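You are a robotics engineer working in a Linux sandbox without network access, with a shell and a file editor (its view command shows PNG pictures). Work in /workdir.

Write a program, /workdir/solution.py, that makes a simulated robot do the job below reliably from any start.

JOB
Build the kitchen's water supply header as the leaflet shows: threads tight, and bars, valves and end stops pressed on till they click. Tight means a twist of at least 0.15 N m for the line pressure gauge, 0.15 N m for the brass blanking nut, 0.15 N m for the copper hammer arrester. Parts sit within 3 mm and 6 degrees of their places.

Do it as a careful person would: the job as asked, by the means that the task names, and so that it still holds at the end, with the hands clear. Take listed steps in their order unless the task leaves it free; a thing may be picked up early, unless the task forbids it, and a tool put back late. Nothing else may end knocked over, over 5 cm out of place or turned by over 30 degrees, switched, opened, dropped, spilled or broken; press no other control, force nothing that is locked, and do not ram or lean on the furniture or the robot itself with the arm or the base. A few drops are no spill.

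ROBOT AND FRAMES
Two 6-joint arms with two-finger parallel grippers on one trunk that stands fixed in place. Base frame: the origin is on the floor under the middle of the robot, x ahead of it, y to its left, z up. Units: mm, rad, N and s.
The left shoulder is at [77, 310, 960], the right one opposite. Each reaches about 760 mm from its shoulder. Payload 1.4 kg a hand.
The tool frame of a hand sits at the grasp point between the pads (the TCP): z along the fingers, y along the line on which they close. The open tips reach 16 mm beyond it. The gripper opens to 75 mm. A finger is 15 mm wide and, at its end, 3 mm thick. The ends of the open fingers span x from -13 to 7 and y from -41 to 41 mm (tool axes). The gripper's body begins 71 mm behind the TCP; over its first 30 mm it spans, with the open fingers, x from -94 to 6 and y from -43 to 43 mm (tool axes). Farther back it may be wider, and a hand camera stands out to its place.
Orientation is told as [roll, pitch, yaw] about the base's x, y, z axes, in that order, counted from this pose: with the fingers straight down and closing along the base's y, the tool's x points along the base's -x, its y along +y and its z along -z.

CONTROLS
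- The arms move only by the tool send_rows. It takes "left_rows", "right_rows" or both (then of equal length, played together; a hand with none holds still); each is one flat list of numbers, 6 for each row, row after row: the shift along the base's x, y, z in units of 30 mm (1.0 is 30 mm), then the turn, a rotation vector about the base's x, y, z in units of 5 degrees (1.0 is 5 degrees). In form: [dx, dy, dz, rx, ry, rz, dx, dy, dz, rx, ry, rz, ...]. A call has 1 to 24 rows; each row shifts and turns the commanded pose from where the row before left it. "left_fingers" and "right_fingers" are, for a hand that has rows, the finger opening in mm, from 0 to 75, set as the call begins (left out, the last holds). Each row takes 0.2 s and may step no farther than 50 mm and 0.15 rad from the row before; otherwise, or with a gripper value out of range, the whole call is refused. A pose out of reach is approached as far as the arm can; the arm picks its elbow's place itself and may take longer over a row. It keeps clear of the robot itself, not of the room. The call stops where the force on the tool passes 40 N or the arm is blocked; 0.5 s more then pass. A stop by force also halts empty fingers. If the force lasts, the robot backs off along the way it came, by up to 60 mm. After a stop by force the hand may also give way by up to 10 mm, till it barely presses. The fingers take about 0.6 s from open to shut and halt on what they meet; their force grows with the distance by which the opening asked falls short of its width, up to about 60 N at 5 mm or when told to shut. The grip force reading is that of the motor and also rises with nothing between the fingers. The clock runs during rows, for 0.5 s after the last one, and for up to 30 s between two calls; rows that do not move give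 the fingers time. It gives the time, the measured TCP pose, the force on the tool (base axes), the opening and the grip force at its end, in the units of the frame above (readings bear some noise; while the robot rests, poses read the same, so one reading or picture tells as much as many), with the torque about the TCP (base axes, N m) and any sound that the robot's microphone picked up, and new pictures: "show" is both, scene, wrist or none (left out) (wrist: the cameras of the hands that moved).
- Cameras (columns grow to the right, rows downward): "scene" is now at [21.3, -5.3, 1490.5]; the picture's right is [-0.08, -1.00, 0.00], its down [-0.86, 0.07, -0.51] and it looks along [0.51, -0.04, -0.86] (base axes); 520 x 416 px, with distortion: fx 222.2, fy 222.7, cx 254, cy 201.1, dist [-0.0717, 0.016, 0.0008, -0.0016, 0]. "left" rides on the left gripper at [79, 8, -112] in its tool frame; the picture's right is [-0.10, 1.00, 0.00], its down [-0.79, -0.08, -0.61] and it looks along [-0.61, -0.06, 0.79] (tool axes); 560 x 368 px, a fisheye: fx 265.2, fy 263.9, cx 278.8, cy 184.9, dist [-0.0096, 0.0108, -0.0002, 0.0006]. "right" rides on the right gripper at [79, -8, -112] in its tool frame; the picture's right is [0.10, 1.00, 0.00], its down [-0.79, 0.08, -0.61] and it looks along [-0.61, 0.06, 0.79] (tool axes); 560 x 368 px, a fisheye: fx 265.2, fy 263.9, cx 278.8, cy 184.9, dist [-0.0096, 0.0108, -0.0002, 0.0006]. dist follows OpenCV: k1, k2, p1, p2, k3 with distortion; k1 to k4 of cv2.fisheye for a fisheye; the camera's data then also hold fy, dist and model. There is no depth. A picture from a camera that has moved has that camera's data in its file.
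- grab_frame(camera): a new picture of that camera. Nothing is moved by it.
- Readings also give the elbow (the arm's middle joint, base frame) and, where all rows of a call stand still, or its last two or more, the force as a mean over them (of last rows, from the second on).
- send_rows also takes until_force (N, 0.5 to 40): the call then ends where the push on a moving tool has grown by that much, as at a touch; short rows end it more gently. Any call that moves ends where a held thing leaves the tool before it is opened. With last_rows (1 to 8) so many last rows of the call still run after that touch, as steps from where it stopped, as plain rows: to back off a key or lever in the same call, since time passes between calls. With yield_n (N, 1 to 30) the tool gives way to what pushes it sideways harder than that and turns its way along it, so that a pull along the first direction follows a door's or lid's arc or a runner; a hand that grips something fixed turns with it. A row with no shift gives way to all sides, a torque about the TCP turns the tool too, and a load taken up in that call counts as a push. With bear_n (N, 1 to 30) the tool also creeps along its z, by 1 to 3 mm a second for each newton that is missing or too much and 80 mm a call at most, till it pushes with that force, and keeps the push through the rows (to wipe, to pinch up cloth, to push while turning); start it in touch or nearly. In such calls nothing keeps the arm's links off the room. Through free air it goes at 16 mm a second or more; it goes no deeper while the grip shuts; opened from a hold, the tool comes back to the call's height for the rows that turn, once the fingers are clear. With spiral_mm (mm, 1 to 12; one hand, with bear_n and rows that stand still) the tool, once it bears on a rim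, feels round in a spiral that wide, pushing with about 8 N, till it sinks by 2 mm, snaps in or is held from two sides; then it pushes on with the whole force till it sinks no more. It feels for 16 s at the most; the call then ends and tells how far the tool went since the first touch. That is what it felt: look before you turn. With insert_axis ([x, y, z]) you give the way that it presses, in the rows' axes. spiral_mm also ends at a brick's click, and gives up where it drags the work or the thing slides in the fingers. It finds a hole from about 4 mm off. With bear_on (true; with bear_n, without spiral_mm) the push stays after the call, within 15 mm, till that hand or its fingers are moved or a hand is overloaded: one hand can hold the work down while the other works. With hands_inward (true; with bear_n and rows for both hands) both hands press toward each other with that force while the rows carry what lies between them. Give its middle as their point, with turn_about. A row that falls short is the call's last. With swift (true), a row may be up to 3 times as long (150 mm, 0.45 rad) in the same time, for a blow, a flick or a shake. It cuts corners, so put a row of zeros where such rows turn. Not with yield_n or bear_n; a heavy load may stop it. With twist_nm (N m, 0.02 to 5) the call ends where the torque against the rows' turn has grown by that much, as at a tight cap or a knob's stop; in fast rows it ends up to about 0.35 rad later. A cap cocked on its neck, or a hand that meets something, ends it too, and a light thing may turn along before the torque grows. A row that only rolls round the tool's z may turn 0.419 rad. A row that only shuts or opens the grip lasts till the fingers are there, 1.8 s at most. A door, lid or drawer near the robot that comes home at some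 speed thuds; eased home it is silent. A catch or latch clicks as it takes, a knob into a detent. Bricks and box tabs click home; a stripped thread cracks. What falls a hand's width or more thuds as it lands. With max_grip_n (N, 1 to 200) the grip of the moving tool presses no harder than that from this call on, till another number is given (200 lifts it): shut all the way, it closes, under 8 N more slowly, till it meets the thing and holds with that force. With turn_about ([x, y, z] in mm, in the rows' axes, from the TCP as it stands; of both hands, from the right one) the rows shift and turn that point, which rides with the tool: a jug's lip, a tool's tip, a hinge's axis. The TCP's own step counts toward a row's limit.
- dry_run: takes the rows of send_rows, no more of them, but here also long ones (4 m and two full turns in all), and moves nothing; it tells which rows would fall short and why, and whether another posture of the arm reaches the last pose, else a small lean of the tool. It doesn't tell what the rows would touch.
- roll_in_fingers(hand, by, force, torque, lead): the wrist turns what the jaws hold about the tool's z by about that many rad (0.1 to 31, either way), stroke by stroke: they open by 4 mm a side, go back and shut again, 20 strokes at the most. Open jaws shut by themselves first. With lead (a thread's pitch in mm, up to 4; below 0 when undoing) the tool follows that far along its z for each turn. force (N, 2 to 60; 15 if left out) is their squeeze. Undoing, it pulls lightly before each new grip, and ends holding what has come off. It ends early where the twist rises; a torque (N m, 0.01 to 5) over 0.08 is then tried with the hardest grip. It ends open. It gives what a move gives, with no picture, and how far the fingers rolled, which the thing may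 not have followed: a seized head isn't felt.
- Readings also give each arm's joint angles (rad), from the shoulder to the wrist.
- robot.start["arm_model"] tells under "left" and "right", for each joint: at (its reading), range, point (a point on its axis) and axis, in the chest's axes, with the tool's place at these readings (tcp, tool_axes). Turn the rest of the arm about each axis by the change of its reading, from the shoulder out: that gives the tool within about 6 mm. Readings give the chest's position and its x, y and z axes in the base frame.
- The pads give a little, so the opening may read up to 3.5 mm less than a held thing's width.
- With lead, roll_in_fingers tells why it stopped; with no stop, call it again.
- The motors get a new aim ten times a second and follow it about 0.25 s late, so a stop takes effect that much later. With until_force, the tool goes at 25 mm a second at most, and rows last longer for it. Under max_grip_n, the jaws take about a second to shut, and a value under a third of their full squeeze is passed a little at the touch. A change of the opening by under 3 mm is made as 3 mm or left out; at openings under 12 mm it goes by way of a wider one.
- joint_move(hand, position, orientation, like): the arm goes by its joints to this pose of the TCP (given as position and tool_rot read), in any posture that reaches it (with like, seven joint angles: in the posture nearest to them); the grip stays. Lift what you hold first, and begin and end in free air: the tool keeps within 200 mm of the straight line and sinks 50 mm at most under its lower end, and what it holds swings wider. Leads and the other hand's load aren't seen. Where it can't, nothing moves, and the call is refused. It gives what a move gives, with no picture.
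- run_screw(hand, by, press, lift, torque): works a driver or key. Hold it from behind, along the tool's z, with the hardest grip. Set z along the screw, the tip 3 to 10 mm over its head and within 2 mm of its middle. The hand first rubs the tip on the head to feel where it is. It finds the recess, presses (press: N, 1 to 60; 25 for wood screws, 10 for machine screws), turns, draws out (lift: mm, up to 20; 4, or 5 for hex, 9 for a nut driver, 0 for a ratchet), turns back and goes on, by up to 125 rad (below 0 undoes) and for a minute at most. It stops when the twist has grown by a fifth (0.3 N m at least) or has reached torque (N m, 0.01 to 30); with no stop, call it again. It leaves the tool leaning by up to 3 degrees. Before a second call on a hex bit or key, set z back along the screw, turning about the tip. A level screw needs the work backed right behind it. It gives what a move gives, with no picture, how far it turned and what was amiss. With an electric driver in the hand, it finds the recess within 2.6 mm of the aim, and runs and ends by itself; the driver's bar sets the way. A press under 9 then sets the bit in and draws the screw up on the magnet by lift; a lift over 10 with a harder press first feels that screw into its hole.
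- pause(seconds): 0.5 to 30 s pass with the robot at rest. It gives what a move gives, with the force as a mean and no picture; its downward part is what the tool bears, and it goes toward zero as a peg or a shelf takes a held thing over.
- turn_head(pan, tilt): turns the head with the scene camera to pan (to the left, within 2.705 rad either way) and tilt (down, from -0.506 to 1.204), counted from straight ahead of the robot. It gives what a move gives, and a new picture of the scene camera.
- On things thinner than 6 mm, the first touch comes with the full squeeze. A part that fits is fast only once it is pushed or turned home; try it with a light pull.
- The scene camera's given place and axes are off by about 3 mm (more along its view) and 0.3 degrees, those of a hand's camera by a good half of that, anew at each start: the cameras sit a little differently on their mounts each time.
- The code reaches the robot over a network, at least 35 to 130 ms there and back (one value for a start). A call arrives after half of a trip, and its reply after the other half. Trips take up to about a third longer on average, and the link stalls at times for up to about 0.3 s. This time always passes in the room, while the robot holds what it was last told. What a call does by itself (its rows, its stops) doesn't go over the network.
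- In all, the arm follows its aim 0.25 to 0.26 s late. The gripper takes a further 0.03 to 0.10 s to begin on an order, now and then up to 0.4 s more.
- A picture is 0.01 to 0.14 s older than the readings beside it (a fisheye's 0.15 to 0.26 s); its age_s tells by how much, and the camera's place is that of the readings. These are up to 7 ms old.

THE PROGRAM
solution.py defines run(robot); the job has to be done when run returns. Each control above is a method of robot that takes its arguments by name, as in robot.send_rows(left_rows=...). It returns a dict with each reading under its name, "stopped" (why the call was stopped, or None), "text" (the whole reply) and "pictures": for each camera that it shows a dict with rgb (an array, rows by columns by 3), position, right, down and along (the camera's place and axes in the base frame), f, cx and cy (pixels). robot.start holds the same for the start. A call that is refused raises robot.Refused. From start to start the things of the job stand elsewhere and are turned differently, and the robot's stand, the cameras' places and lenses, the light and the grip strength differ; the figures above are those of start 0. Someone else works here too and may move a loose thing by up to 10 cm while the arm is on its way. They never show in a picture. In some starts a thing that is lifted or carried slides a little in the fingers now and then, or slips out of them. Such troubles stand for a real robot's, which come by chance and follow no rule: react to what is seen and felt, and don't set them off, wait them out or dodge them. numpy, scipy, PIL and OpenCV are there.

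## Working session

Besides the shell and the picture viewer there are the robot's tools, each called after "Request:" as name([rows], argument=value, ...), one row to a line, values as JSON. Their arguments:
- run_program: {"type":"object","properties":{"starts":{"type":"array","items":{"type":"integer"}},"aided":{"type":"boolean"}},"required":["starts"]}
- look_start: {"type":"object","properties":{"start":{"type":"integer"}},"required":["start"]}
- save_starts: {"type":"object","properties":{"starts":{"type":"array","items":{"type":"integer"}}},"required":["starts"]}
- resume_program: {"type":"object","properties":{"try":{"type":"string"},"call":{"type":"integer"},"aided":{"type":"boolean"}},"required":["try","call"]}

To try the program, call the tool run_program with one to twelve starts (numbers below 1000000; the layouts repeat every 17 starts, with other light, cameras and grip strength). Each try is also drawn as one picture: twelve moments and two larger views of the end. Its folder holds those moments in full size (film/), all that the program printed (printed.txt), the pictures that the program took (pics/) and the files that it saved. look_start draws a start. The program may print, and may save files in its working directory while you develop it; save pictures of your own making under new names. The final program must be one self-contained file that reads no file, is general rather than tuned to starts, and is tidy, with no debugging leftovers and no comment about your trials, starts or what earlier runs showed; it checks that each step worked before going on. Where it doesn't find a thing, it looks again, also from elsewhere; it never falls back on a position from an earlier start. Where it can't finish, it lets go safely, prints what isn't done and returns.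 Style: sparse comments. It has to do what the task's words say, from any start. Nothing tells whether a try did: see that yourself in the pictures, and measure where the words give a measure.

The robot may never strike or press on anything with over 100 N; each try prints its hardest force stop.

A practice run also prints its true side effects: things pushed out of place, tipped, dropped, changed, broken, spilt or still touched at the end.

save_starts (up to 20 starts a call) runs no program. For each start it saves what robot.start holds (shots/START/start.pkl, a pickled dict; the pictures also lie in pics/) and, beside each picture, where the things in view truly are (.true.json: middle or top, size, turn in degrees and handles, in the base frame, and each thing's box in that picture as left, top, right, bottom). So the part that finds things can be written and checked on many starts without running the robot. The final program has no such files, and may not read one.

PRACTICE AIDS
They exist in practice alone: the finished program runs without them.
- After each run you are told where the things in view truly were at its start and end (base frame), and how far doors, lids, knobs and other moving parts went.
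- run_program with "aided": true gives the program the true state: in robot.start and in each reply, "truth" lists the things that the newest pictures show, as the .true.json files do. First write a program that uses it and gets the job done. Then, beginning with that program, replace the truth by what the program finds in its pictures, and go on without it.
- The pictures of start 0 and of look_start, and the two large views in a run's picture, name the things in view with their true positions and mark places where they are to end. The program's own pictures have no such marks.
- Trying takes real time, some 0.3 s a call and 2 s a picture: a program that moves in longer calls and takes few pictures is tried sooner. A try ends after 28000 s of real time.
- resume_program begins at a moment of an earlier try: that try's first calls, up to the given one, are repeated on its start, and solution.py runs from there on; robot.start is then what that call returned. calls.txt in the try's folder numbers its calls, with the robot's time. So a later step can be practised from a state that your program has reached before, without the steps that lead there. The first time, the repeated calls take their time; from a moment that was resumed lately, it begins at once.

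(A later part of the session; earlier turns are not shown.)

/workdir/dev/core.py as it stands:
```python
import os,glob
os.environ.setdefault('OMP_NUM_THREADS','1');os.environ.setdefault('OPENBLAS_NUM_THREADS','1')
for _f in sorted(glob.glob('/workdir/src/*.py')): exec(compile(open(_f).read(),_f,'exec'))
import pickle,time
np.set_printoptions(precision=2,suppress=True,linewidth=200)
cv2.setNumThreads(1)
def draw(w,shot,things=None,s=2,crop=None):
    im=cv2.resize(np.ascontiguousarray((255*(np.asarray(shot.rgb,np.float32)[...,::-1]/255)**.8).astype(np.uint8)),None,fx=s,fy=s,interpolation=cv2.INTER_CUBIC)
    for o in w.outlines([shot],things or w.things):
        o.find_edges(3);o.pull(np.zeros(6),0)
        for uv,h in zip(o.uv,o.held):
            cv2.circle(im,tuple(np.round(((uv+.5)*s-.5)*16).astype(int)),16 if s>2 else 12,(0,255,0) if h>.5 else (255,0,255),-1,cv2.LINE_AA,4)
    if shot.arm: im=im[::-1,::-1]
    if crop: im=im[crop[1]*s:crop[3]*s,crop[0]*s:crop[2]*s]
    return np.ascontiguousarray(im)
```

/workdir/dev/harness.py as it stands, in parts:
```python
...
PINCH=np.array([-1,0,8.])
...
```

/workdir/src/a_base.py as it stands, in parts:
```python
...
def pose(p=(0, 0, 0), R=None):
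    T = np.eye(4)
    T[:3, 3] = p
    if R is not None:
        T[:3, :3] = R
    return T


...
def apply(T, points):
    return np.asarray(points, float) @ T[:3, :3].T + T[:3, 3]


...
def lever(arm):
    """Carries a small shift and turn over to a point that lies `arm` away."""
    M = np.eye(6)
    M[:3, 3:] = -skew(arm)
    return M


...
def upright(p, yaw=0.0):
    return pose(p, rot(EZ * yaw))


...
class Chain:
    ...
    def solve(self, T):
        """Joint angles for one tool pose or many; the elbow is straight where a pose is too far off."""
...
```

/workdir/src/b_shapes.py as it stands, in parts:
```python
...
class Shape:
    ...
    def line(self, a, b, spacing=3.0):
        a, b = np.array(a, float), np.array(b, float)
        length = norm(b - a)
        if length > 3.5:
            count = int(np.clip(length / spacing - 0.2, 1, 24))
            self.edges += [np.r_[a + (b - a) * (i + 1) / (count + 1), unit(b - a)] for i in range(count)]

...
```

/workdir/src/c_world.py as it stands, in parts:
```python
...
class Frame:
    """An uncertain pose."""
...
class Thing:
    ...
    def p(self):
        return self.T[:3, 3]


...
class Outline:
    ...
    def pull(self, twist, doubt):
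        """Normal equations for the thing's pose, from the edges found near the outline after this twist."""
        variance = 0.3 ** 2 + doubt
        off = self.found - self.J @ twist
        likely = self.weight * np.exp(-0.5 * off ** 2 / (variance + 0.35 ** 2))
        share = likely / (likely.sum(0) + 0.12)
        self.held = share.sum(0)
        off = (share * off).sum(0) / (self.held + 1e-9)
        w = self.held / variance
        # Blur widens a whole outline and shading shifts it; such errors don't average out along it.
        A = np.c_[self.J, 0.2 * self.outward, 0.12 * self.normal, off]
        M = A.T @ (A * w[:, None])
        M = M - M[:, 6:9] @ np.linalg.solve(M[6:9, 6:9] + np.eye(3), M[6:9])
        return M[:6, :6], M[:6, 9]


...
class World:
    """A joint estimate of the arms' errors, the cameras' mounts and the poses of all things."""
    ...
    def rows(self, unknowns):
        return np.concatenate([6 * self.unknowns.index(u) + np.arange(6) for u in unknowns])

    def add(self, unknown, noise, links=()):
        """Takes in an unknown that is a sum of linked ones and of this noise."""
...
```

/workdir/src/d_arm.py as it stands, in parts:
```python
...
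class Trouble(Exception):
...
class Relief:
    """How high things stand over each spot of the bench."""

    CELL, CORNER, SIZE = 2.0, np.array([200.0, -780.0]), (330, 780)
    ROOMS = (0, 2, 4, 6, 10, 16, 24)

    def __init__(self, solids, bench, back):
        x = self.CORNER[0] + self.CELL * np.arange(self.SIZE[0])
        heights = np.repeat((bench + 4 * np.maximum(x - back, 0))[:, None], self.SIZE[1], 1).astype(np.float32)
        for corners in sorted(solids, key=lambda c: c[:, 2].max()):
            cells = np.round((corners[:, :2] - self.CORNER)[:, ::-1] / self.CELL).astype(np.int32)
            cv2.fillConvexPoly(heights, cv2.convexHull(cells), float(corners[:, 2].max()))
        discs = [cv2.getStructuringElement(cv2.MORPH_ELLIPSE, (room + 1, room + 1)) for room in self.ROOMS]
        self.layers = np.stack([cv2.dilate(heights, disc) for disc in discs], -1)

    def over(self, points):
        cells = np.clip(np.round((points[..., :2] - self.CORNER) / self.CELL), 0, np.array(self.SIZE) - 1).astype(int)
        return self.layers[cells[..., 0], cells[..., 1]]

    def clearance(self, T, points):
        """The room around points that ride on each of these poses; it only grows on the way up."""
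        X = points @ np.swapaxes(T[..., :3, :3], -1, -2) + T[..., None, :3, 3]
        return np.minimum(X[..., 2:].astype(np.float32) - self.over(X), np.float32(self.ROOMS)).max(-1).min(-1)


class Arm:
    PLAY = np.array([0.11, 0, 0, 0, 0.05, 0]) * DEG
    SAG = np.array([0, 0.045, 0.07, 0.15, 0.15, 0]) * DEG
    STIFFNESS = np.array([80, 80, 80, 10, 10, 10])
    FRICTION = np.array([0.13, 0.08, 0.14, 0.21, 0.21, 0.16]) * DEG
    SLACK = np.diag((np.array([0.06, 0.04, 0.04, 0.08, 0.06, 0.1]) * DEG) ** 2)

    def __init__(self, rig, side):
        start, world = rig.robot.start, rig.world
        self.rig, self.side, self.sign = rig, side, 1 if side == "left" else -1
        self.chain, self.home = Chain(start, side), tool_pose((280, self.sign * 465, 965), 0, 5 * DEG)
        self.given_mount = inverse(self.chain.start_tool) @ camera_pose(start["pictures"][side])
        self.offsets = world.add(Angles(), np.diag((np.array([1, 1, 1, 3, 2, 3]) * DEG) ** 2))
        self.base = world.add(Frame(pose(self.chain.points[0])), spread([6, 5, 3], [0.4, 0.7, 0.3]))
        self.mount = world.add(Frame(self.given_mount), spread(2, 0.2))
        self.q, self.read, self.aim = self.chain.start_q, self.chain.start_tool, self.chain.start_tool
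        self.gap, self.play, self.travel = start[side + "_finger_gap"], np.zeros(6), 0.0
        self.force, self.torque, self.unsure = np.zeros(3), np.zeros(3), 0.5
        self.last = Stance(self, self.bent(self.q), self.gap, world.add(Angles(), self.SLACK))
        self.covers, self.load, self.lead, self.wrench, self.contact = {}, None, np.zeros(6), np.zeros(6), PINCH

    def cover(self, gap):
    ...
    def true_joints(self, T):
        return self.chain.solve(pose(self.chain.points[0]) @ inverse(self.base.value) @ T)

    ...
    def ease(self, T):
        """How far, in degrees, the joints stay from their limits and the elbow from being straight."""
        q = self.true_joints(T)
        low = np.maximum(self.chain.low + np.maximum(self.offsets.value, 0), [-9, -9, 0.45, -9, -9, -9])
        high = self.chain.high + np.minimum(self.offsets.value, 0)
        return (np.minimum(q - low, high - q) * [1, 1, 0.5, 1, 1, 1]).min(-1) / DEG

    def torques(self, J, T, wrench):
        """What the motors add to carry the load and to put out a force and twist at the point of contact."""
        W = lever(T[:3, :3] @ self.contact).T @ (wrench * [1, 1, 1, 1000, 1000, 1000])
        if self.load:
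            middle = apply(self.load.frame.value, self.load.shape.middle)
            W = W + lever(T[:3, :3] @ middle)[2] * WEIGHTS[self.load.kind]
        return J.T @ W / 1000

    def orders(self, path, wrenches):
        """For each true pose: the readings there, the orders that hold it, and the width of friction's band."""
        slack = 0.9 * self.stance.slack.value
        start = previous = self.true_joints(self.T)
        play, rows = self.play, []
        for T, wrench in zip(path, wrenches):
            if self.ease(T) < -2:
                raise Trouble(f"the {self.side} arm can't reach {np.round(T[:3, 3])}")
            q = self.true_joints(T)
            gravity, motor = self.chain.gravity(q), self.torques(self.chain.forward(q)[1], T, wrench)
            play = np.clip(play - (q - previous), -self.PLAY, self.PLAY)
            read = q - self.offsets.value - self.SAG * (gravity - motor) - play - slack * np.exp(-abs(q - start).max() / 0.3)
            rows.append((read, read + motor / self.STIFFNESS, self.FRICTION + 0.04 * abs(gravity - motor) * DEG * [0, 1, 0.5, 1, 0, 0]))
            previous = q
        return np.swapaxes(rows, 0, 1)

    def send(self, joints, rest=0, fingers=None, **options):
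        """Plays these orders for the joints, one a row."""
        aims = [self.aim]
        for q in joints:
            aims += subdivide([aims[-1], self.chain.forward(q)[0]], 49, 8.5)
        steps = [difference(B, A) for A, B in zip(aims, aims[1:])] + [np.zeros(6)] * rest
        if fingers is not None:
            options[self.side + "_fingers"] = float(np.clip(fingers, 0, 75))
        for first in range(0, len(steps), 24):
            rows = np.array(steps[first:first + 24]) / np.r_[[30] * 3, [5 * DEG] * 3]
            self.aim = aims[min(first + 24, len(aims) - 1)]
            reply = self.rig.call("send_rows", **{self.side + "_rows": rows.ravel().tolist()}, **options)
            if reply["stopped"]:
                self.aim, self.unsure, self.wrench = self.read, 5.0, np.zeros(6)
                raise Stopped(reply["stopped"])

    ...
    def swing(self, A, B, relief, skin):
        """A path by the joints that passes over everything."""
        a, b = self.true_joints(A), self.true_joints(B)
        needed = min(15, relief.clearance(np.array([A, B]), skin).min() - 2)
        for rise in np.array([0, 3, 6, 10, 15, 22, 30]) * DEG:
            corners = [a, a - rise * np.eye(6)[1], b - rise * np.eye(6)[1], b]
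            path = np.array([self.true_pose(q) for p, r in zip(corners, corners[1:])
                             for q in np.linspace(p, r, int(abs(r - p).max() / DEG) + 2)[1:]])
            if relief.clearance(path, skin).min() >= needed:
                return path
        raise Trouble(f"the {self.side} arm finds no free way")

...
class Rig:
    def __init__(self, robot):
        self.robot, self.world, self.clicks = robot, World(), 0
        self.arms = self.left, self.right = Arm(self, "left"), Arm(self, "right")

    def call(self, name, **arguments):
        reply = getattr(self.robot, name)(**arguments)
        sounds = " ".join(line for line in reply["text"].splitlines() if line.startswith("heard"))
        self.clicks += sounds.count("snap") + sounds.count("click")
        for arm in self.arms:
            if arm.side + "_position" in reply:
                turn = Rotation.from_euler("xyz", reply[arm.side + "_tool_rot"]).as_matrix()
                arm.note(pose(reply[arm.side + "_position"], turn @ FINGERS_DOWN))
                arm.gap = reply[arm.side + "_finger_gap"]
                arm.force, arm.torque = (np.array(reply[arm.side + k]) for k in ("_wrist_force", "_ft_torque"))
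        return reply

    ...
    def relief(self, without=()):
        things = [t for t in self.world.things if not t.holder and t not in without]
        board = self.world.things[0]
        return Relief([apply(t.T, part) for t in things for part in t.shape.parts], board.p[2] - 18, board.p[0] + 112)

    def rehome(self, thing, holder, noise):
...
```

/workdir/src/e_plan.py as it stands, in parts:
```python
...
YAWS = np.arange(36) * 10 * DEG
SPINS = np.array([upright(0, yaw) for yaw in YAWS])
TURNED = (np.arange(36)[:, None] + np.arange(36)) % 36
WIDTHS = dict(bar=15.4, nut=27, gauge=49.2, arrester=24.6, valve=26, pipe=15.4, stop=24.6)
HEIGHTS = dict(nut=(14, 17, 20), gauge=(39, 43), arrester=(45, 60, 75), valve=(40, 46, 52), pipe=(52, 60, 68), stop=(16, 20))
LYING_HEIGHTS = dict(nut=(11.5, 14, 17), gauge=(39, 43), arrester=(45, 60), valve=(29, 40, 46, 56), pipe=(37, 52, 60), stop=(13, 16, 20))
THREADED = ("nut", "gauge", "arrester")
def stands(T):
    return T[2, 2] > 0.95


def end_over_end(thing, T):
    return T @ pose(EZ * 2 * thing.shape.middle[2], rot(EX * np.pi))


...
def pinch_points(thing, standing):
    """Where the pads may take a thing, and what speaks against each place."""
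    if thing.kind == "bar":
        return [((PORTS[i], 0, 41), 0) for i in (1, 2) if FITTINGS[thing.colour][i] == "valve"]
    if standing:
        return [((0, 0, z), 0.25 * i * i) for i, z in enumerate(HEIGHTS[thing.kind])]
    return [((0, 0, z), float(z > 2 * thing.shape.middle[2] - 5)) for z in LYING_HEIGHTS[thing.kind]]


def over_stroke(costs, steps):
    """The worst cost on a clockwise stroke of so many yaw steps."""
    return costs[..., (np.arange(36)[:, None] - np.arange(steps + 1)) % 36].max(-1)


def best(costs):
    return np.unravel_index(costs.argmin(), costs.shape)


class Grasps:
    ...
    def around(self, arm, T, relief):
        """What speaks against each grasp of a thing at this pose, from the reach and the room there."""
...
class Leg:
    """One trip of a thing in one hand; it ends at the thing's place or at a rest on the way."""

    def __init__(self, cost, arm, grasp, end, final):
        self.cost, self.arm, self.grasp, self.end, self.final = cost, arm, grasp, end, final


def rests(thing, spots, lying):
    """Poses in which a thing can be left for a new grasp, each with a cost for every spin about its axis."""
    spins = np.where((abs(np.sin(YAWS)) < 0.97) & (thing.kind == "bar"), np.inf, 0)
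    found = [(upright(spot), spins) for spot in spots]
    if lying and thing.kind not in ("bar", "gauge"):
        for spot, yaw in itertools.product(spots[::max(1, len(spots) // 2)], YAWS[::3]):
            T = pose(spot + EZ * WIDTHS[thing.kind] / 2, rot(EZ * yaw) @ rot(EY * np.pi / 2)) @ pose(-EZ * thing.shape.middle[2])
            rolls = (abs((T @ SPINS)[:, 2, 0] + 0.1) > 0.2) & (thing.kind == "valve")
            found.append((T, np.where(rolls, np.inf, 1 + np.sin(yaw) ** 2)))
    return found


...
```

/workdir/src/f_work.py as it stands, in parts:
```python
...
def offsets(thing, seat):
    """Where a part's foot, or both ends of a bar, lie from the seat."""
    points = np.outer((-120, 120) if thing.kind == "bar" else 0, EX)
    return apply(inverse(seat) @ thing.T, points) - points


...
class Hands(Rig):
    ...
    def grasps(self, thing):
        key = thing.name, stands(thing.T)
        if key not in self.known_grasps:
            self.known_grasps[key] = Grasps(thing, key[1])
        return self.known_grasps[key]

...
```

```bash
cd /workdir/runs; awk '/checkpoint 04/{f=1} /checkpoint 06/{f=0} /checkpoint 09/{f=1} f' 025_start69/log.txt | cut -c1-150 | sed -e 's/look //; s/doubt /d/; s/  */ /g' | head -150
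```

```text
== checkpoint 04 at call 293 t=618.1
 cpu 58
LEG red valve right False 2.6 h [ 0. 0. 40.] from (-96, 10) to (90, 10) [347. -39.5 739.4]
 #295 red valve q 76 d1.0 [ 530.2 -303.5 749. ] [ 0. 0. -85.8]
 #302 red valve q 67 d1 [346. -39.7 756.8] [ 0.5 0.2 100.1] inhand [ 0.9 0.2 41.5] (-10, 10)
 #308 red valve q 70 d1.5 [347.5 -40.1 740.9] [ -0.1 -0.7 100. ]
LEG red valve left True 0.4 h [ 0. 0. 40.] from (-100, 34) to (-20, 34) [587.4 90. 793.8]
 #311 red valve q 75 d1.0 [347.2 -39.3 739.3] [ 0. 0.1 88. ]
 #316 red valve q 69 d1 [587.1 89.4 820.1] [ 1. -2.3 177.5] inhand [ 1. -0.5 39.7] (162, 35)
 #321 red valve q 71 d1 [587.3 89.9 804.5] [ -0. 0. -179.9] inhand [ 1. -0.5 39.8] (162, 34)
 #321 t=670.9 lower red valve 0 [-0.1 -0.1 10.7 -0.1 -0.6 0.4]
 #322 t=673.0 press red valve 4 [-2.7 -1. 4.1] [-0.4 -0.5 6.3 -0.1 -0.3 -0.1]
 #323 t=674.5 press red valve 9 [-7.4 2. 9.1] [-0.1 -0.5 5.9 -0.2 -0.2 -0.1]
 #324 t=676.0 press red valve 14 [ 0.1 0. 13.6] [-0.4 0.1 5.9 -0.1 -0.2 0.1]
 #325 ['heard: snap']
 #325 t=677.4 press red valve 19 [-0.9 0.3 19.7] [-1.5 1.9 1.6 0.3 0.1 0.1]
 #329 red valve q 70 d1.5 [586.9 90.1 794.3] [ 0.2 -0.4 -178.1]
 #329 t=681.8 check red valve [ 0.4 -0. 0.6] [0.4 0.8 2.1]
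== checkpoint 05 at call 329 t=681.8
 cpu 63
LEG blue valve right True 0.4 h [ 0. 0. 40.] from (85, 30) to (0, 30) [487. 30.2 793.9]
 #332 blue valve q 71 d1.0 [ 474.6 -297. 749.1] [ -0. 0.3 -95.1]
 #337 blue valve q 69 d1 [485.9 30.9 820.5] [ -1.4 1.3 178.8] inhand [-1.4 -0.1 38.4] (-179, 29)
 #340 blue valve q 70 d1 [486.6 30.1 805. ] [ 0.8 -0.3 179.9] inhand [-1.1 -0.1 38.5] (-178, 29)
 #340 t=704.7 lower blue valve 0 [-0.4 -0. 11.1 0. 0.6 -0. ]
 #341 t=706.9 press blue valve 4 [0.2 1.6 7.2] [-0.7 0.8 5.9 0. 0.2 0.1]
 #342 t=708.3 press blue valve 9 [-1.5 -1.2 11.3] [-0.5 0.4 5.4 0.1 -0.1 0.1]
 #343 t=709.7 press blue valve 14 [-1.3 -1.4 14.9] [-0.9 1.1 4.3 0.3 0. 0.2]
 #344 ['heard: snap']
 #344 t=711.1 press blue valve 19 [-2. -0.3 17.4] [-1.5 0.8 -0.3 0.1 0.4 0.2]
 #348 blue valve q 74 d1.5 [486. 30.1 795. ] [ 1.3 0.5 -179.9]
 #348 t=715.5 check blue valve [1. 0. 1.1] [-0.2 0.7 0.2]
== checkpoint 09 at call 473 t=969.6
 cpu 80
LEG red pipe left True 0.4 h [ 0. 0. 52.] from (-58, 45) to (-30, 45) [587.5 29.7 830.8]
 #476 red pipe q 64 d1.0 [ 371.4 -217.9 748.7] [ 0.4 0.3 -6.6]
 #484 red pipe q 53 d1 [588.5 28.2 863. ] [-1.2 -0.9 19.6] inhand [ 0.7 -1.2 53.2] (-51, 44)
 #487 t=996.3 lower red pipe 0 [-1.4 0.9 21.4 0.2 0. -0. ]
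 #494 red pipe q 45 d1 [587.4 30.2 842.8] [ 3. 2. 18.2] inhand [-0.5 1.3 53.2] (-49, 47)
 #494 t=1003.3 lower red pipe 1 [-0. 0.4 12. 2.6 2.5 -1.8]
 #495 t=1005.5 press red pipe 4 [ 4.5 -2.3 4.6] [ 1.1 -0.7 -0.5 0.2 -0.3 -0.2]
 #496 t=1006.9 press red pipe 9 [-1.2 -0.3 7.6] [ 0.6 0.6 -0.6 0.2 -0.3 -0.2]
 #500 red pipe q 58 d1.5 [588.2 29.3 826.7] [ 3.2 3.3 20.9]
 #500 t=1011.3 check red pipe [ 0.8 -0.5 -4.1] [ 3.2 3.3 20.9]
== checkpoint 10 at call 500 t=1011.3
 cpu 83
LEG red pipe right True 0.6 h [ 0. 0. 52.] from (73, 55) to (30, 55) [587.4 90. 830.9]
 #503 red pipe q 60 d1.0 [ 538.5 -237.1 748.5] [-0.1 0.2 -8.2]
 #509 red pipe q 65 d1 [584.3 92. 860.9] [ -0.5 -0.4 -49.5] inhand [ 0. 1.9 51.2] (81, 55)
 #516 red pipe q 61 d1 [587.7 90.1 841.4] [ 0.1 -0.5 -50.2] inhand [ 0.1 1.3 51. ] (81, 54)
 #516 t=1038.9 lower red pipe 0 [ 0.3 0.1 10.5 -0.1 -0.5 -0.2]
 #517 t=1041.0 press red pipe 4 [2.9 2. 5.8] [ 1.1 1.6 -1.3 0.3 -0.3 -0.1]
 #518 t=1042.4 press red pipe 9 [-4.8 -3.1 6.4] [-0.7 0.8 -2.5 0.4 0.1 0.2]
 #522 red pipe q 71 d1.5 [586.9 89.3 829.6] [ -2.8 1.2 -49.9]
 #522 t=1046.8 check red pipe [-0.6 -0.7 -1.3] [ -2.8 1.2 -49.9]
== checkpoint 11 at call 522 t=1046.8
 cpu 85
LEG blue pipe right True 0.3 h [ 0. 0. 52.] from (81, 30) to (40, 30) [486.8 30. 830.8]
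 #524 blue pipe q 69 d1.0 [ 427.2 -224.5 749. ] [-0. -0.1 -9.1]
 #529 blue pipe q 63 d1 [486.9 30. 861.2] [ -2.4 0.4 -49.9] inhand [-0.1 -2.1 49.6] (90, 31)
 #535 blue pipe q 64 d1 [486.6 29.9 841.3] [ -1.1 0.7 -49.9] inhand [-0.1 -2.3 49.7] (90, 32)
 #535 t=1066.6 lower blue pipe 0 [-0.3 -0.2 10.5 -0.7 1.1 0.1]
 #536 t=1068.9 press blue pipe 4 [6.3 4.4 4. ] [ 0.3 0.1 -0.7 0.2 -0.2 -0.1]
 #537 t=1070.3 press blue pipe 9 [ 0. -0.6 7.5] [-0. 0.2 -1. -0.1 0.1 0.1]
 #541 blue pipe q 62 d1.5 [487.8 30.2 830. ] [ 0.9 -0.5 -49.9]
 #541 t=1074.6 check blue pipe [ 0.9 0. -0.7] [ 0.9 -0.5 -49.9]
== checkpoint 12 at call 541 t=1074.6
 cpu 88
LEG blue pipe right True 0.2 h [ 0. 0. 52.] from (-44, 25) to (20, 25) [487.1 -30. 830.7]
 #543 blue pipe q 68 d1.0 [ 482.9 -231.3 748.9] [0. 0. 5.9]
 #548 blue pipe q 63 d1 [487.9 -29.6 860.7] [ 0.1 0.6 70.3] inhand [-1. 1.5 49.5] (-51, 25)
 #550 t=1092.6 lower blue pipe 0 [-0.3 -0.5 19.3 -0.2 0.1 -0.1]
 #556 blue pipe q 60 d1 [486.9 -30.2 837.5] [ 0. 0. 70.] inhand [-0.4 1.1 49. ] (-51, 24)
 #556 t=1098.6 lower blue pipe 1 [-0.1 -0.2 6.8 -0. 0.1 -0. ]
 #557 t=1100.9 press blue pipe 4 [ 1.2 -0.2 5.4] [ 0.5 -0. -1.1 -0.2 0.3 -0.1]
 #558 t=1102.3 press blue pipe 9 [ 4.7 3.2 12.2] [ 0.6 0.6 -1.1 -0. 0.1 0.2]
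 #562 blue pipe q 67 d1.5 [487.5 -30.3 830.4] [-0.4 -0.5 70.2]
 #562 t=1106.5 check blue pipe [ 0.4 -0.3 -0.3] [-0.4 -0.5 70.2]
== checkpoint 13 at call 562 t=1106.5
 cpu 90
LEG blue pipe right True 0.4 h [ 0. 0. 52.] from (6, 40) to (30, 40) [486.8 90.4 831.1]
 #564 blue pipe q 69 d1.0 [ 594.7 -244.7 748.4] [-0.1 0. -2.9]
 #569 blue pipe q 49 d1 [489.8 94.1 860.8] [-1.2 2.5 19.7] inhand [-7.1 -1.4 51.2] (10, 42)
 #573 t=1126.6 lower blue pipe 0 [-1.3 -0.5 17.7 -0.1 0.1 0.2]
 #577 t=1132.2 lower blue pipe 1 [-0.6 0.6 17.3 -0. 0.4 0.4]
 #580 blue pipe q 47 d4 [487.5 90.9 862.5] [-0.1 0.2 19.9] inhand [-7.5 -1.7 51.3] (10, 43)
 #582 t=1138.2 lower blue pipe 2 [-2. -1.4 17.6 -0.5 0.6 0.2]
 #589 t=1146.1 lower blue pipe 3 [-1.1 -0.5 17.7 -0.4 0.4 0. ]
 #592 blue pipe q 47 d7 [487.9 91.7 865.7] [-0.5 0.2 20.2] inhand [-7.7 -2. 51.1] (10, 43)
 #595 t=1153.3 lower blue pipe 4 [-0.8 -0. 17.5 -0.1 0.3 -0.2]
 #599 t=1158.6 lower blue pipe 5 [-2.3 -1.5 17.1 -0.1 0.6 0.3]
 #602 blue pipe q 46 d4 [487.5 91.1 862.1] [ 1.3 -1.7 19.1] inhand [-7.3 -1.8 51.5] (11, 41)
 #605 t=1165.8 lower blue pipe 6 [ 0. 1. 17.3 -0.3 0.2 0.2]
 #610 blue pipe q 64 d7 [481.5 86.9 850. ] [-1.2 3.4 22.7] inhand [-6.1 -1.1 50. ] (8, 44)
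 #610 t=1171.4 lower blue pipe 7 [-5.2 -3.3 19. -1.8 3.1 2.7]
 #613 blue pipe q 54 d1 [482.3 88.7 865.3] [-2.1 4. 17.6] inhand [-7.4 -2.3 50.3] (13, 46)
 #615 t=1178.5 lower blue pipe 8 [ 0.6 -0.4 18.5 -0.1 0.3 0. ]
 #621 t=1185.9 lower blue pipe 9 [-0.5 2.1 18.8 -0.2 0.3 0.3]
 #624 blue pipe q 55 d1 [488.2 93.5 864. ] [ 0.4 -0.9 20.2] inhand [-7.2 -2.3 50.5] (13, 44)
 #630 t=1195.5 lower blue pipe 10 [-2.7 0.3 18.6 -0.1 0.2 0. ]
 #636 t=1202.5 lower blue pipe 11 [ 0.7 -0.9 18.7 -0.1 0.4 0.4]
 #639 blue pipe q 62 d1 [487.7 87.9 863.2] [ 0.5 -0. 19.8] inhand [-6. -1.8 50.1] (13, 44)
 #644 t=1211.0 lower blue pipe 12 [-0.6 1.6 19. -0.1 0.1 0.1]
 #650 t=1217.9 lower blue pipe 13 [-1.4 -2.3 19. -0.4 0.2 0.1]
!! #652 t=1220.1 Trouble("the blue pipe doesn't go in")
the blue pipe doesn't go in
 #656 blue pipe q 56 d1 [ 385.9 -119.9 753.7] [ 1.4 -0.6 80.5] inhand [-5.7 -1.4 50.3] (13, 43)
 #662 blue pipe q 74 d1.5 [ 384.5 -121.7 737.8] [-0.4 0.6 79.3]
LEG blue pipe left True 0.2 h [ 0. 0. 52.] from (-51, 25) to (-20, 25) [486.8 90.1 831. ]
 #665 blue pipe q 73 d1.0 [ 385.3 -123.6 738.2] [ 0.5 -0.1 77.4]
 #672 blue pipe q 55 d1 [486.8 92.8 859.7] [ 3. 0.6 110.7] inhand [ 2. 1.7 53.7] (-128, 27)
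 #675 t=1263.1 lower blue pipe 0 [-1.4 -1.6 19.3 -0.2 0.2 -0.4]
 #681 t=1270.2 lower blue pipe 1 [ 0.3 1.8 19.4 0.3 0.1 -0.4]
 #684 blue pipe q 58 d1 [486.8 90.3 862.2] [ 0.7 0.1 110.1] inhand [ 2.4 2.1 54. ] (-128, 28)
 #688 t=1277.5 lower blue pipe 2 [-0.4 0.2 18.3 0.2 0.2 0. ]
 #692 t=1282.9 lower blue pipe 3 [-0.3 0.7 18.8 0.1 0.3 -0.1]
 #695 blue pipe q 55 d1 [487.4 89.4 863.3] [ -0. 0.1 110.1] inhand [ 2.4 2.1 54. ] (-128, 28)
 #699 t=1290.4 lower blue pipe 4 [-0.3 0.6 19.3 0. 0.1 0.2]
 #703 t=1295.7 lower blue pipe 5 [-1.4 -0.1 19. 0.2 0.3 -0. ]
 #706 blue pipe q 56 d1 [486.8 89. 862.8] [ 0.4 0.2 110. ] inhand [ 2.5 2.3 54.2] (-128, 28)
 #708 t=1301.4 lower blue pipe 6 [ 1.6 0.6 17.6 0.1 0.2 -0. ]
 #712 t=1307.0 lower blue pipe 7 [-3.3 0.7 18.5 0.1 0.2 -0.2]
 #715 blue pipe q 55 d1 [484.5 90.4 862.4] [ 0.3 -0.1 110.1] inhand [ 2.5 2.2 54.1] (-128, 28)
 #718 t=1313.8 lower blue pipe 8 [ 1. -0.9 17.7 0.3 0.2 -0.1]
 #722 t=1319.3 lower blue pipe 9 [ 0.9 3.6 18.7 0.3 0. 0.1]
 #725 blue pipe q 58 d1 [487.1 92.9 863.8] [ -0.8 -0.2 110. ] inhand [ 2. 1.7 53.7] (-128, 27)
 #730 t=1328.0 lower blue pipe 10 [-2.5 1.7 18.7 0.4 0.2 0. ]
 #735 t=1334.5 lower blue pipe 11 [-0.1 -1.1 19.4 0.2 0.3 -0.1]
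 #738 blue pipe q 55 d1 [487.4 87.9 863.6] [ 0.8 0.2 110.1] inhand [ 2.3 2.1 54. ] (-128, 28)
 #744 t=1344.1 lower blue pipe 12 [-0.4 2.4 18.8 -0. 0.1 -0.1]
 #748 t=1349.7 lower blue pipe 13 [-2.4 -1.3 18.6 0.1 -0.3 -0.1]
!! #750 t=1351.8 Trouble("the blue pipe doesn't go in")
the blue pipe doesn't go in
 #754 blue pipe q 69 d1 [ 385.8 -119.7 752.7] [-1.9 -0.5 70.1] inhand [ 0.8 0.4 52.6] (-129, 26)
 #760 blue pipe q 73 d1.5 [ 388.1 -119.5 737.2] [ 0.8 -0.1 70. ]
LEG blue pipe left True 0.2 h [ 0. 0. 52.] from (-50, 29) to (-30, 30) [486.8 90.1 831. ]
 #762 blue pipe q 72 d1.0 [ 388.2 -119.4 737.3] [ 0.9 -0.1 70.4]
 #768 blue pipe q 53 d1 [487.2 90.4 862.7] [ 4.1 0.7 90. ] inhand [ 1.8 2.2 54.2] (-121, 34)
 #771 t=1383.5 lower blue pipe 0 [-0.7 0.3 19.4 0.1 0.3 0. ]
 #775 t=1389.1 lower blue pipe 1 [-0.2 0.5 19.4 0.1 0.2 -0. ]
 #778 blue pipe q 52 d1 [487.2 90.1 862.6] [ 1.1 0.5 90.1] inhand [ 2.3 3.3 54.5] (-121, 35)
 #781 t=1395.9 lower blue pipe 2 [ 0.1 0.7 19.4 0.3 0.1 -0. ]
 #785 t=1401.4 lower blue pipe 3 [-0.2 0.3 19.2 0. -0. -0.1]
 #788 blue pipe q 60 d1 [487.3 90.8 863.1] [ 0.3 0.1 90.3] inhand [ 2.2 3.1 54.3] (-121, 35)
 #792 t=1409.1 lower blue pipe 4 [-0.6 1. 19.3 0.2 0. -0.1]
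 #800 blue pipe q 60 d1 [487.1 90.1 843.1] [ 1.3 -0.2 90. ] inhand [ 2.2 2.8 54.3] (-120, 36)
 #800 t=1417.0 lower blue pipe 5 [ 0.3 -0.1 12.2 1. 0.7 0. ]
 #801 t=1419.3 press blue pipe 4 [ 0.9 -1. 7.3] [ 1.1 -0.2 7.1 0.2 -0.1 0.1]
 #802 t=1420.7 press blue pipe 9 [-5.5 1.1 11.9] [ 1.1 0.4 7.5 -0.4 -0.6 0.2]
 #803 t=1422.2 press blue pipe 14 [-2.1 1. 15.7] [ 0.1 0.8 7. -0.1 -0.1 0.2]
```

```bash
cd /workdir/runs; for s in 69 80; do grep -B9 -E "screw (gauge|arrester|nut) [0-9]+ [-0-9.]+ 1 " 025_start$s/log.txt | grep -v look | cut -c1-110 | sed 's/  */ /g' | awk '{print}' | tail -n 32 | grep -v '^--' | cut -d' ' -f2,4- ; done | tail -58; grep -A14 "checkpoint 14" 025_start69/log.txt | cut -c1-140
```

```text
#186 turn right [-5.3 2. -7.6 0.5 2.1 1.5] 1.7 2.2 [-2.5 -3.7 2.4] 26.9
#188 screw nut 23 0.4 0 90.0 1.1
#189 turn right [-1. -1.6 -1.9 -0.5 0.2 0. ] 0.0 -0.1 [-1.8 -0.1 1.9] 26.9
#190 turn right [-1.1 -1.1 -1.8 -0.1 0.1 0.3] 0.9 1.2 [4.3 0.7 2.6] 26.9
#191 turn right [-1. -0.6 -1.7 -0.3 0.2 1.1] 1.7 1.8 [3.1 1.5 2.4] 26.9
#192 turn right [-1.6 -0.4 -1.7 -0.2 0.2 1.3] 3.2 3.3 [4.9 1.2 3.5] 26.9
#193 turn right [-0.9 0.6 -2.7 -1. 0.1 3.3] 7.7 7.9 [ 0.6 -2.8 0.8] 27.4
#195 screw nut 24 0.3 1 0.0 1.1
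#265 screw gauge 11 -0.3 0 0.0 1.1
#266 turn right [-0.7 -1.7 -3.1 -0.5 0.2 -0.2] 0.3 0.4 [ 1.3 -0.2 3.6] 47.9
#267 turn right [-0.9 -1.4 -3. -0.3 0. 0.2] 0.9 1.1 [6.1 2. 2.1] 47.9
#268 turn right [-1.1 -1.4 -3.7 -0.2 0.3 0.6] 0.6 0.6 [ 0.6 -0.1 0.3] 47.9
#269 turn right [-1.7 -1.2 -3.6 -0.5 0.4 0.9] 1.8 1.7 [-5.8 -2.6 -0.1] 47.9
#270 turn right [-1.8 -1.1 -3.5 -0.4 0.5 1.5] 2.6 2.7 [-0.5 -1.7 -0.3] 47.9
#271 turn right [-1.9 -0.6 -3.5 -0.3 0.4 3.1] 6.9 7.0 [-1.5 -2.7 0.5] 47.9
#273 screw gauge 12 -0.4 1 60.0 1.1
#464 screw arrester 15 0.1 0 180.0 1.5
#465 turn right [ 0.1 -1.1 -1.9 -0.2 0.2 0.1] 0.2 0.4 [2.5 0.7 3.7] 23.8
#466 turn right [-0.8 -0.4 -1.9 -0.2 0.3 -0.2] 0.7 1.0 [5.2 0.1 2.4] 23.8
#467 turn right [-0.7 -0.1 -1.7 -0.2 0.4 0.8] 2.0 2.2 [4.9 0.1 3.5] 23.8
#468 turn right [-1. -0.3 -2. -0.2 0.3 0.8] 3.0 3.2 [5.4 0.3 2.3] 23.8
#469 turn right [-1.1 0.3 -2.8 -0.3 0.3 1.7] 4.3 4.4 [-3.1 -2.9 2.3] 23.6
#470 turn right [-1.7 0.6 -1.9 -0.5 0.9 3.8] 8.8 8.9 [ 8. -0.3 3.7] 23.8
#472 screw arrester 16 -0.4 1 0.0 1.5
#225 turn right [-1.4 0.8 -2.4 -0.3 0.1 0.5] 0.6 1.0 [-4.2 -2.8 3.8] 26.8
#227 screw nut 23 0.2 0 90.0 1.2
#228 turn right [-1.6 -3. -7.4 -0.9 0.5 -0.4] -0.1 0.0 [1.3 0.6 1.7] 26.8
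#229 turn right [-2.2 -2.2 -7.4 -0.3 0.5 -0.2] 0.6 1.0 [6.8 2.6 1.2] 26.8
#230 turn right [-2.5 -1.9 -7.3 -0.3 0.5 0.4] 2.3 2.7 [7.4 1.2 0.5] 26.8
#231 turn right [-2.7 -1.5 -6.8 -0.2 0.6 0.7] 3.5 3.8 [11.1 3.7 -1.8] 26.8
#232 turn right [-3.9 -0.9 -8.2 -1. 0.6 3.3] 8.0 8.4 [-0.4 -3.9 1.7] 27.5
#234 screw nut 24 0.1 1 137.0 1.2
#295 screw gauge 11 0.3 0 0.0 1.5
#296 turn right [ 0.5 -0.2 -2.7 -0.3 0.2 0.8] -0.5 -0.8 [-5.1 -0.9 1.7] 48.0
#297 turn right [ 0.7 -0.3 -1.9 -0.2 -0. 0. ] 1.1 1.6 [9.2 2.8 1.7] 48.0
#298 turn right [ 0.4 0.6 -2.4 -0.2 0.1 0.4] 0.5 0.6 [2.7 1.5 1.9] 48.0
#299 turn right [ 0.8 0.9 -2.4 -0.2 0. -0.1] 1.1 1.2 [5.5 2.3 1.5] 48.0
#300 turn right [ 0.8 0.7 -2.5 -0.1 0. 1. ] 2.1 2.2 [5.2 1.3 2.5] 48.0
#301 turn right [ 0.6 0.5 -3. -0.1 0.2 1. ] 3.1 3.1 [-0.6 -1.1 1.3] 48.0
#302 turn right [-0.4 -0.1 -2.7 -0.9 0.7 5.9] 13.6 13.8 [ 0.2 -4.1 1.8] 47.7
#304 screw gauge 12 0.2 1 72.0 1.5
== checkpoint 14 at call 830 t=1457.1
   cpu 111
LEG stop left True 1.3 h [ 0.  0. 20.] from (31, 50) to (0, 50) [588.6  30.  885.9]
  #832 look stop q 68 doubt 1.0 [571.3 249.2 749.4] [0.  0.1 0.7]
  #837 look stop q 54 doubt 1 [588.3  28.6 914. ] [ -0.2  -1.2 -29.9] inhand [-0.6 -0.3 19.5] (30, 49)
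  #839 t=1473.7 lower stop 0 [-5.6  1.2  3.5  0.5  2.  -0.6]
  #844 t=1480.0 lower stop 1 [-6.4  2.2  3.5  0.9  2.2 -0.2]
  #847 look stop q 58 doubt 1 [590.5  29.5 917.9] [  1.1  -3.9 -28.5] inhand [-0.3 -0.1 19.4] (28, 45)
  #849 t=1486.0 lower stop 2 [ 0.6 -0.2 19.5  0.1 -0.1 -0.2]
  #855 t=1492.9 lower stop 3 [-0.6  1.  19.8 -0.1 -0.2 -0.1]
  #858 look stop q 60 doubt 1 [587.   29.6 911.1] [ -0.1   0.6 -29.9] inhand [-0.3 -0.1 19.5] (28, 45)
  #861 t=1499.0 lower stop 4 [-6.5  3.8  6.6  1.1  1.7 -0.2]
  #865 t=1504.4 lower stop 5 [ 1.3 -1.6 19.8 -0.1 -0.1  0. ]
  #868 look stop q 61 doubt 1 [589.3  28.4 914.1] [  0.2  -1.  -29.9] inhand [-0.3  0.  19.6] (28, 44)
  #872 t=1511.8 lower stop 6 [ 0.9  0.1 19.5 -0.1 -0.3 -0.6]
```

```bash
cd /workdir; cp -r src v/src_025; python3 - <<'E'
import re
def sub(path,old,new,count=1):
    s=open(path).read();assert s.count(old)>=1,(path,old);assert count!=1 or s.count(old)==1,(path,old,s.count(old));open(path,'w').write(s.replace(old,new))
D='src/d_arm.py'
sub(D,'''    """How high things stand over each spot of the bench."""

    CELL, CORNER, SIZE = 2.0, np.array([200.0, -780.0]), (330, 780)
    ROOMS = (0, 2, 4, 6, 10, 16, 24)

    def __init__(self, solids, bench, back):
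        x = self.CORNER[0] + self.CELL * np.arange(self.SIZE[0])
        heights = np.repeat((bench + 4 * np.maximum(x - back, 0))[:, None], self.SIZE[1], 1).astype(np.float32)
''','''    """How high things stand over each spot of the bench; the leaflet's stands rise behind the board."""

    CELL, CORNER, SIZE = 2.0, np.array([200.0, -780.0]), (360, 780)
    ROOMS = (0, 2, 4, 6, 10, 16, 24)

    def __init__(self, solids, board):
        x, y = np.indices(self.SIZE) * self.CELL + (self.CORNER - board[:2])[:, None, None]
        heights = (board[2] - 18 + 4 * np.maximum(x - np.where(abs(y) < 455, 112, 210), 0)).astype(np.float32)
''')
sub(D,'''        low = np.maximum(self.chain.low + np.maximum(self.offsets.value, 0), [-9, -9, 0.45, -9, -9, -9])
''','''        q[..., 2] = np.minimum(q[..., 2], self.chain.solve(T)[..., 2])
        low = np.maximum(self.chain.low + np.maximum(self.offsets.value, 0), [-9, -9, 0.53, -9, -9, -9])
''')
sub(D,"[1, 1, 0.5, 1, 1, 1]).min(-1) / DEG","[1, 1, 0.7, 1, 1, 1]).min(-1) / DEG")
sub(D,"        return J.T @ W / 1000\n","        return np.clip(J.T @ W / 1000, -self.STRAIN * self.STIFFNESS, self.STRAIN * self.STIFFNESS)\n")
sub(D,"    STIFFNESS = np.array([80, 80, 80, 10, 10, 10])\n","    STIFFNESS, STRAIN = np.array([80, 80, 80, 10, 10, 10]), 17 * DEG\n")
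sub(D,'''            if self.ease(T) < -2:''','''            if self.ease(T) < -4:''')
sub(D,'''        for rise in np.array([0, 3, 6, 10, 15, 22, 30]) * DEG:
            corners = [a, a - rise * np.eye(6)[1], b - rise * np.eye(6)[1], b]
''','''        middle = np.r_[(a[0] + b[0]) / 2, self.true_joints(self.home)[1:5], (a[5] + b[5]) / 2]
        for detour, rise in itertools.product(([], [middle]), np.array([0, 3, 6, 10, 15, 22, 30]) * DEG):
            corners = [a, a - rise * np.eye(6)[1], *detour, b - rise * np.eye(6)[1], b]
''')
sub(D,'''        if fingers is not None:
            options[self.side + "_fingers"] = float(np.clip(fingers, 0, 75))
''','''        if fingers is not None:
            self.shut = fingers == 0
            options[self.side + "_fingers"] = float(np.clip(fingers, 0, 75))
''')
sub(D,"        self.covers, self.load, self.lead, self.wrench, self.contact = {}, None, np.zeros(6), np.zeros(6), PINCH\n",
      "        self.covers, self.load, self.shut, self.lead, self.wrench = {}, None, False, np.zeros(6), np.zeros(6)\n")
sub(D,"lever(T[:3, :3] @ self.contact)","lever(T[:3, :3] @ PINCH)")
sub(D,"to put out a force and twist at the point of contact.","to put out a force and twist at the pads.")
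sub(D,"self.robot, self.world, self.clicks = robot, World(), 0","self.robot, self.world, self.clicked = robot, World(), set()")
sub(D,'''        reply = getattr(self.robot, name)(**arguments)
        sounds = " ".join(line for line in reply["text"].splitlines() if line.startswith("heard"))
        self.clicks += sounds.count("snap") + sounds.count("click")
''','''        try:
            reply = getattr(self.robot, name)(**arguments)
        except self.robot.Refused as refusal:
            for arm in self.arms:
                arm.aim = arm.aim_before
            raise Trouble(f"{name} was refused: {refusal}")
        if any(line.startswith("heard") and ("snap" in line or "click" in line) for line in reply["text"].splitlines()):
            self.clicked |= {arm.load for arm in self.arms}
''')
sub(D,'''            for arm in self.arms:
                arm.aim = arm.aim_before
''','')
sub(D,'''            self.aim = aims[min(first + 24, len(aims) - 1)]
            reply = self.rig.call("send_rows", **{self.side + "_rows": rows.ravel().tolist()}, **options)
''','''            reply = self.rig.call("send_rows", **{self.side + "_rows": rows.ravel().tolist()}, **options)
            self.aim = aims[min(first + 24, len(aims) - 1)]
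''')
sub(D,'''        board = self.world.things[0]
        return Relief([apply(t.T, part) for t in things for part in t.shape.parts], board.p[2] - 18, board.p[0] + 112)
''','''        return Relief([apply(t.T, part) for t in things for part in t.shape.parts], self.world.things[0].p)

    def attach(self, thing, mate, T, noise):
        """Takes a thing to lie at this pose, as surely as its mate's pose is known."""
        thing.frame = self.world.add(Frame(T), noise, [(mate.frame, lever(T[:3, 3] - mate.p))])
''')
sub('src/c_world.py',"0.2 * self.outward","0.35 * self.outward")

E='src/e_plan.py'
sub(E,"valve=(29, 40, 46, 56), pipe=(37, 52, 60), stop=(13, 16, 20))","valve=(2, 15, 29, 40, 46, 56), pipe=(20, 37, 52, 60), stop=(13, 16, 20))")
sub(E,"    return [((0, 0, z), float(z > 2 * thing.shape.middle[2] - 5)) for z in LYING_HEIGHTS[thing.kind]]","    return [((0, 0, z), float(not 5 < z < 2 * thing.shape.middle[2] - 5)) for z in LYING_HEIGHTS[thing.kind]]")
s=open(E).read()
s=s[:s.index("def rests(")]+'''def rests(thing, board, relief, any_way):
    """Free places on the bench where a thing can be left for a new grasp, each with a cost for every spin about its axis."""
    def free(poses, footprint):
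        points = np.array([apply(T, footprint) for T in poses])
        x, y, _ = np.moveaxis(points - board.p, -1, 0)
        clear = (relief.over(points)[..., -1] < board.p[2] - 16) & (x > -228) & (abs(y) < 530)
        return list(itertools.compress(poses, clear.all(1)))

    def thinned(poses, count):
        return poses[::len(poses) // count + 1]

    if thing.kind == "bar":
        poses = [upright(board.p + [x, y, -18], yaw) for x in (-205, -170, -135, -70) for y in range(-510, 511, 60) for yaw in YAWS[::3]]
        return [(T, np.where(YAWS > 0, np.inf, 0)) for T in thinned(free(poses, thing.shape.skin), 60)]
    poses = [upright(board.p + [x, y, -18]) for x in (-150, -190) for y in range(-160, 161, 40)]
    spots = free(poses, RING * WIDTHS[thing.kind] * 0.7)
    if not any_way:
        return [(T, np.zeros(36)) for T in spots]
    found = [(T, np.zeros(36)) for T in thinned(spots, 6)]
    if thing.kind in ("valve", "stop", "nut", "gauge") and thing.T[2, 2] < -0.7:
        found += [(end_over_end(thing, T), np.zeros(36)) for T in thinned(spots, 4)]
    on_side = pose(EZ * WIDTHS[thing.kind] / 2, rot(EY * np.pi / 2)) @ pose(-EZ * thing.shape.middle[2])
    for spot, yaw in itertools.product(thinned(free(poses, RING * thing.shape.reach), 3), YAWS[::3]):
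        T = spot @ upright(0, yaw) @ on_side
        rolls = (abs((T @ SPINS)[:, 2, 0] + 0.1) > 0.2) & (thing.kind == "valve")
        found.append((T, np.where(rolls, np.inf, 1 + np.sin(yaw) ** 2)))
    return found


def first_leg(arms, starts, grasps, ends, relief, places, toll):
    """The first trip on the cheapest way from one of the starts to the goal, by rests that each cost a toll."""
    def costs(T):
        return np.array([grasps.around(arm, T, relief) for arm in arms], np.float32)

    goal, stroke, spins = ends
    taking, stations = np.array([grasps.base + costs(T) for T in starts]), []
    ends = [(goal, over_stroke(costs(goal), stroke), spins)]
    for count in range(5):
        onward = np.min([(table[..., TURNED[:, left < np.inf]] + left[left < np.inf]).min(-1, initial=np.inf)
                         for _, table, left in ends], 0)
        if count == 4 or (taking + onward).min() < 1 + toll * (count + 1):
            break
        stations = stations or [(T, costs(T), extra) for T, extra in places()]
        leaving = (grasps.base + onward).astype(np.float32)
        useful = np.isfinite(leaving).any(-1)
        ends[1:] = [(T, table, toll + extra + (table[useful][:, TURNED] + leaving[useful][:, None]).min((0, 2), initial=np.inf))
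                    for T, table, extra in stations]
    start, a, n, i = best(taking + onward)
    end, spin = best(np.array([table[a, n, TURNED[i]] + left for _, table, left in ends]))
    return Leg((taking + onward).min(), starts[start], arms[a], grasps.poses[n, i], ends[end][0] @ SPINS[spin], end == 0)
'''
s=s.replace('''    def __init__(self, cost, arm, grasp, end, final):
        self.cost, self.arm, self.grasp, self.end, self.final = cost, arm, grasp, end, final''','''    def __init__(self, cost, start, arm, grasp, end, final):
        self.cost, self.start, self.arm, self.grasp, self.end, self.final = cost, start, arm, grasp, end, final''')
s=s.replace('''def first_leg(arms, starts, grasps, ends, relief, places, toll):''','''def first_leg(arms, thing, starts, grasps, goal, board, relief, toll):''')
s=s.replace('''    goal, stroke, spins = ends
    taking, stations = np.array([grasps.base + costs(T) for T in starts]), []
    ends = [(goal, over_stroke(costs(goal), stroke), spins)]
''','''    taking, stations = np.array([grasps.base + costs(T) for T in starts]), []
    spins = np.where((YAWS > 0) & (thing.kind in ("bar", "valve")), np.inf, 0)
    ends = [(goal, over_stroke(costs(goal), 3 * (thing.kind in THREADED)), spins)]
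''').replace("for T, extra in places()]","for T, extra in rests(thing, board, relief, not stands(thing.T))]")
open(E,'w').write(s)
E
grep -n "contact\|clicks" src/*.py dev/harness.py | head -20
```

```text
src/f_work.py:214:    def press(self, arm, place, clicks):
src/f_work.py:215:        """Pushes the held thing home, harder and harder till it clicks; a pipe only has to reach its stop."""
src/f_work.py:223:            if self.clicks > clicks or thing.kind == "pipe" and force > 4 and height < 2:
src/h_job.py:80:        clicks = self.clicks
src/h_job.py:83:        self.press(arm, place, clicks)
src/h_job.py:88:        if thing.kind != "pipe" and self.clicks == clicks:
dev/harness.py:38:        for k,v in dict(unsure=3.,lead=np.zeros(6),wrench=np.zeros(6),contact=np.zeros(3)).items():a.__dict__.setdefault(k,v)
dev/harness.py:82:    rig=load(path,robot);rig.__class__=cls or Hands;rig.__dict__.pop('known_grasps',None);rig.__dict__.setdefault('clicks',0)
dev/harness.py:83:    for a in rig.arms:a.contact=PINCH
```

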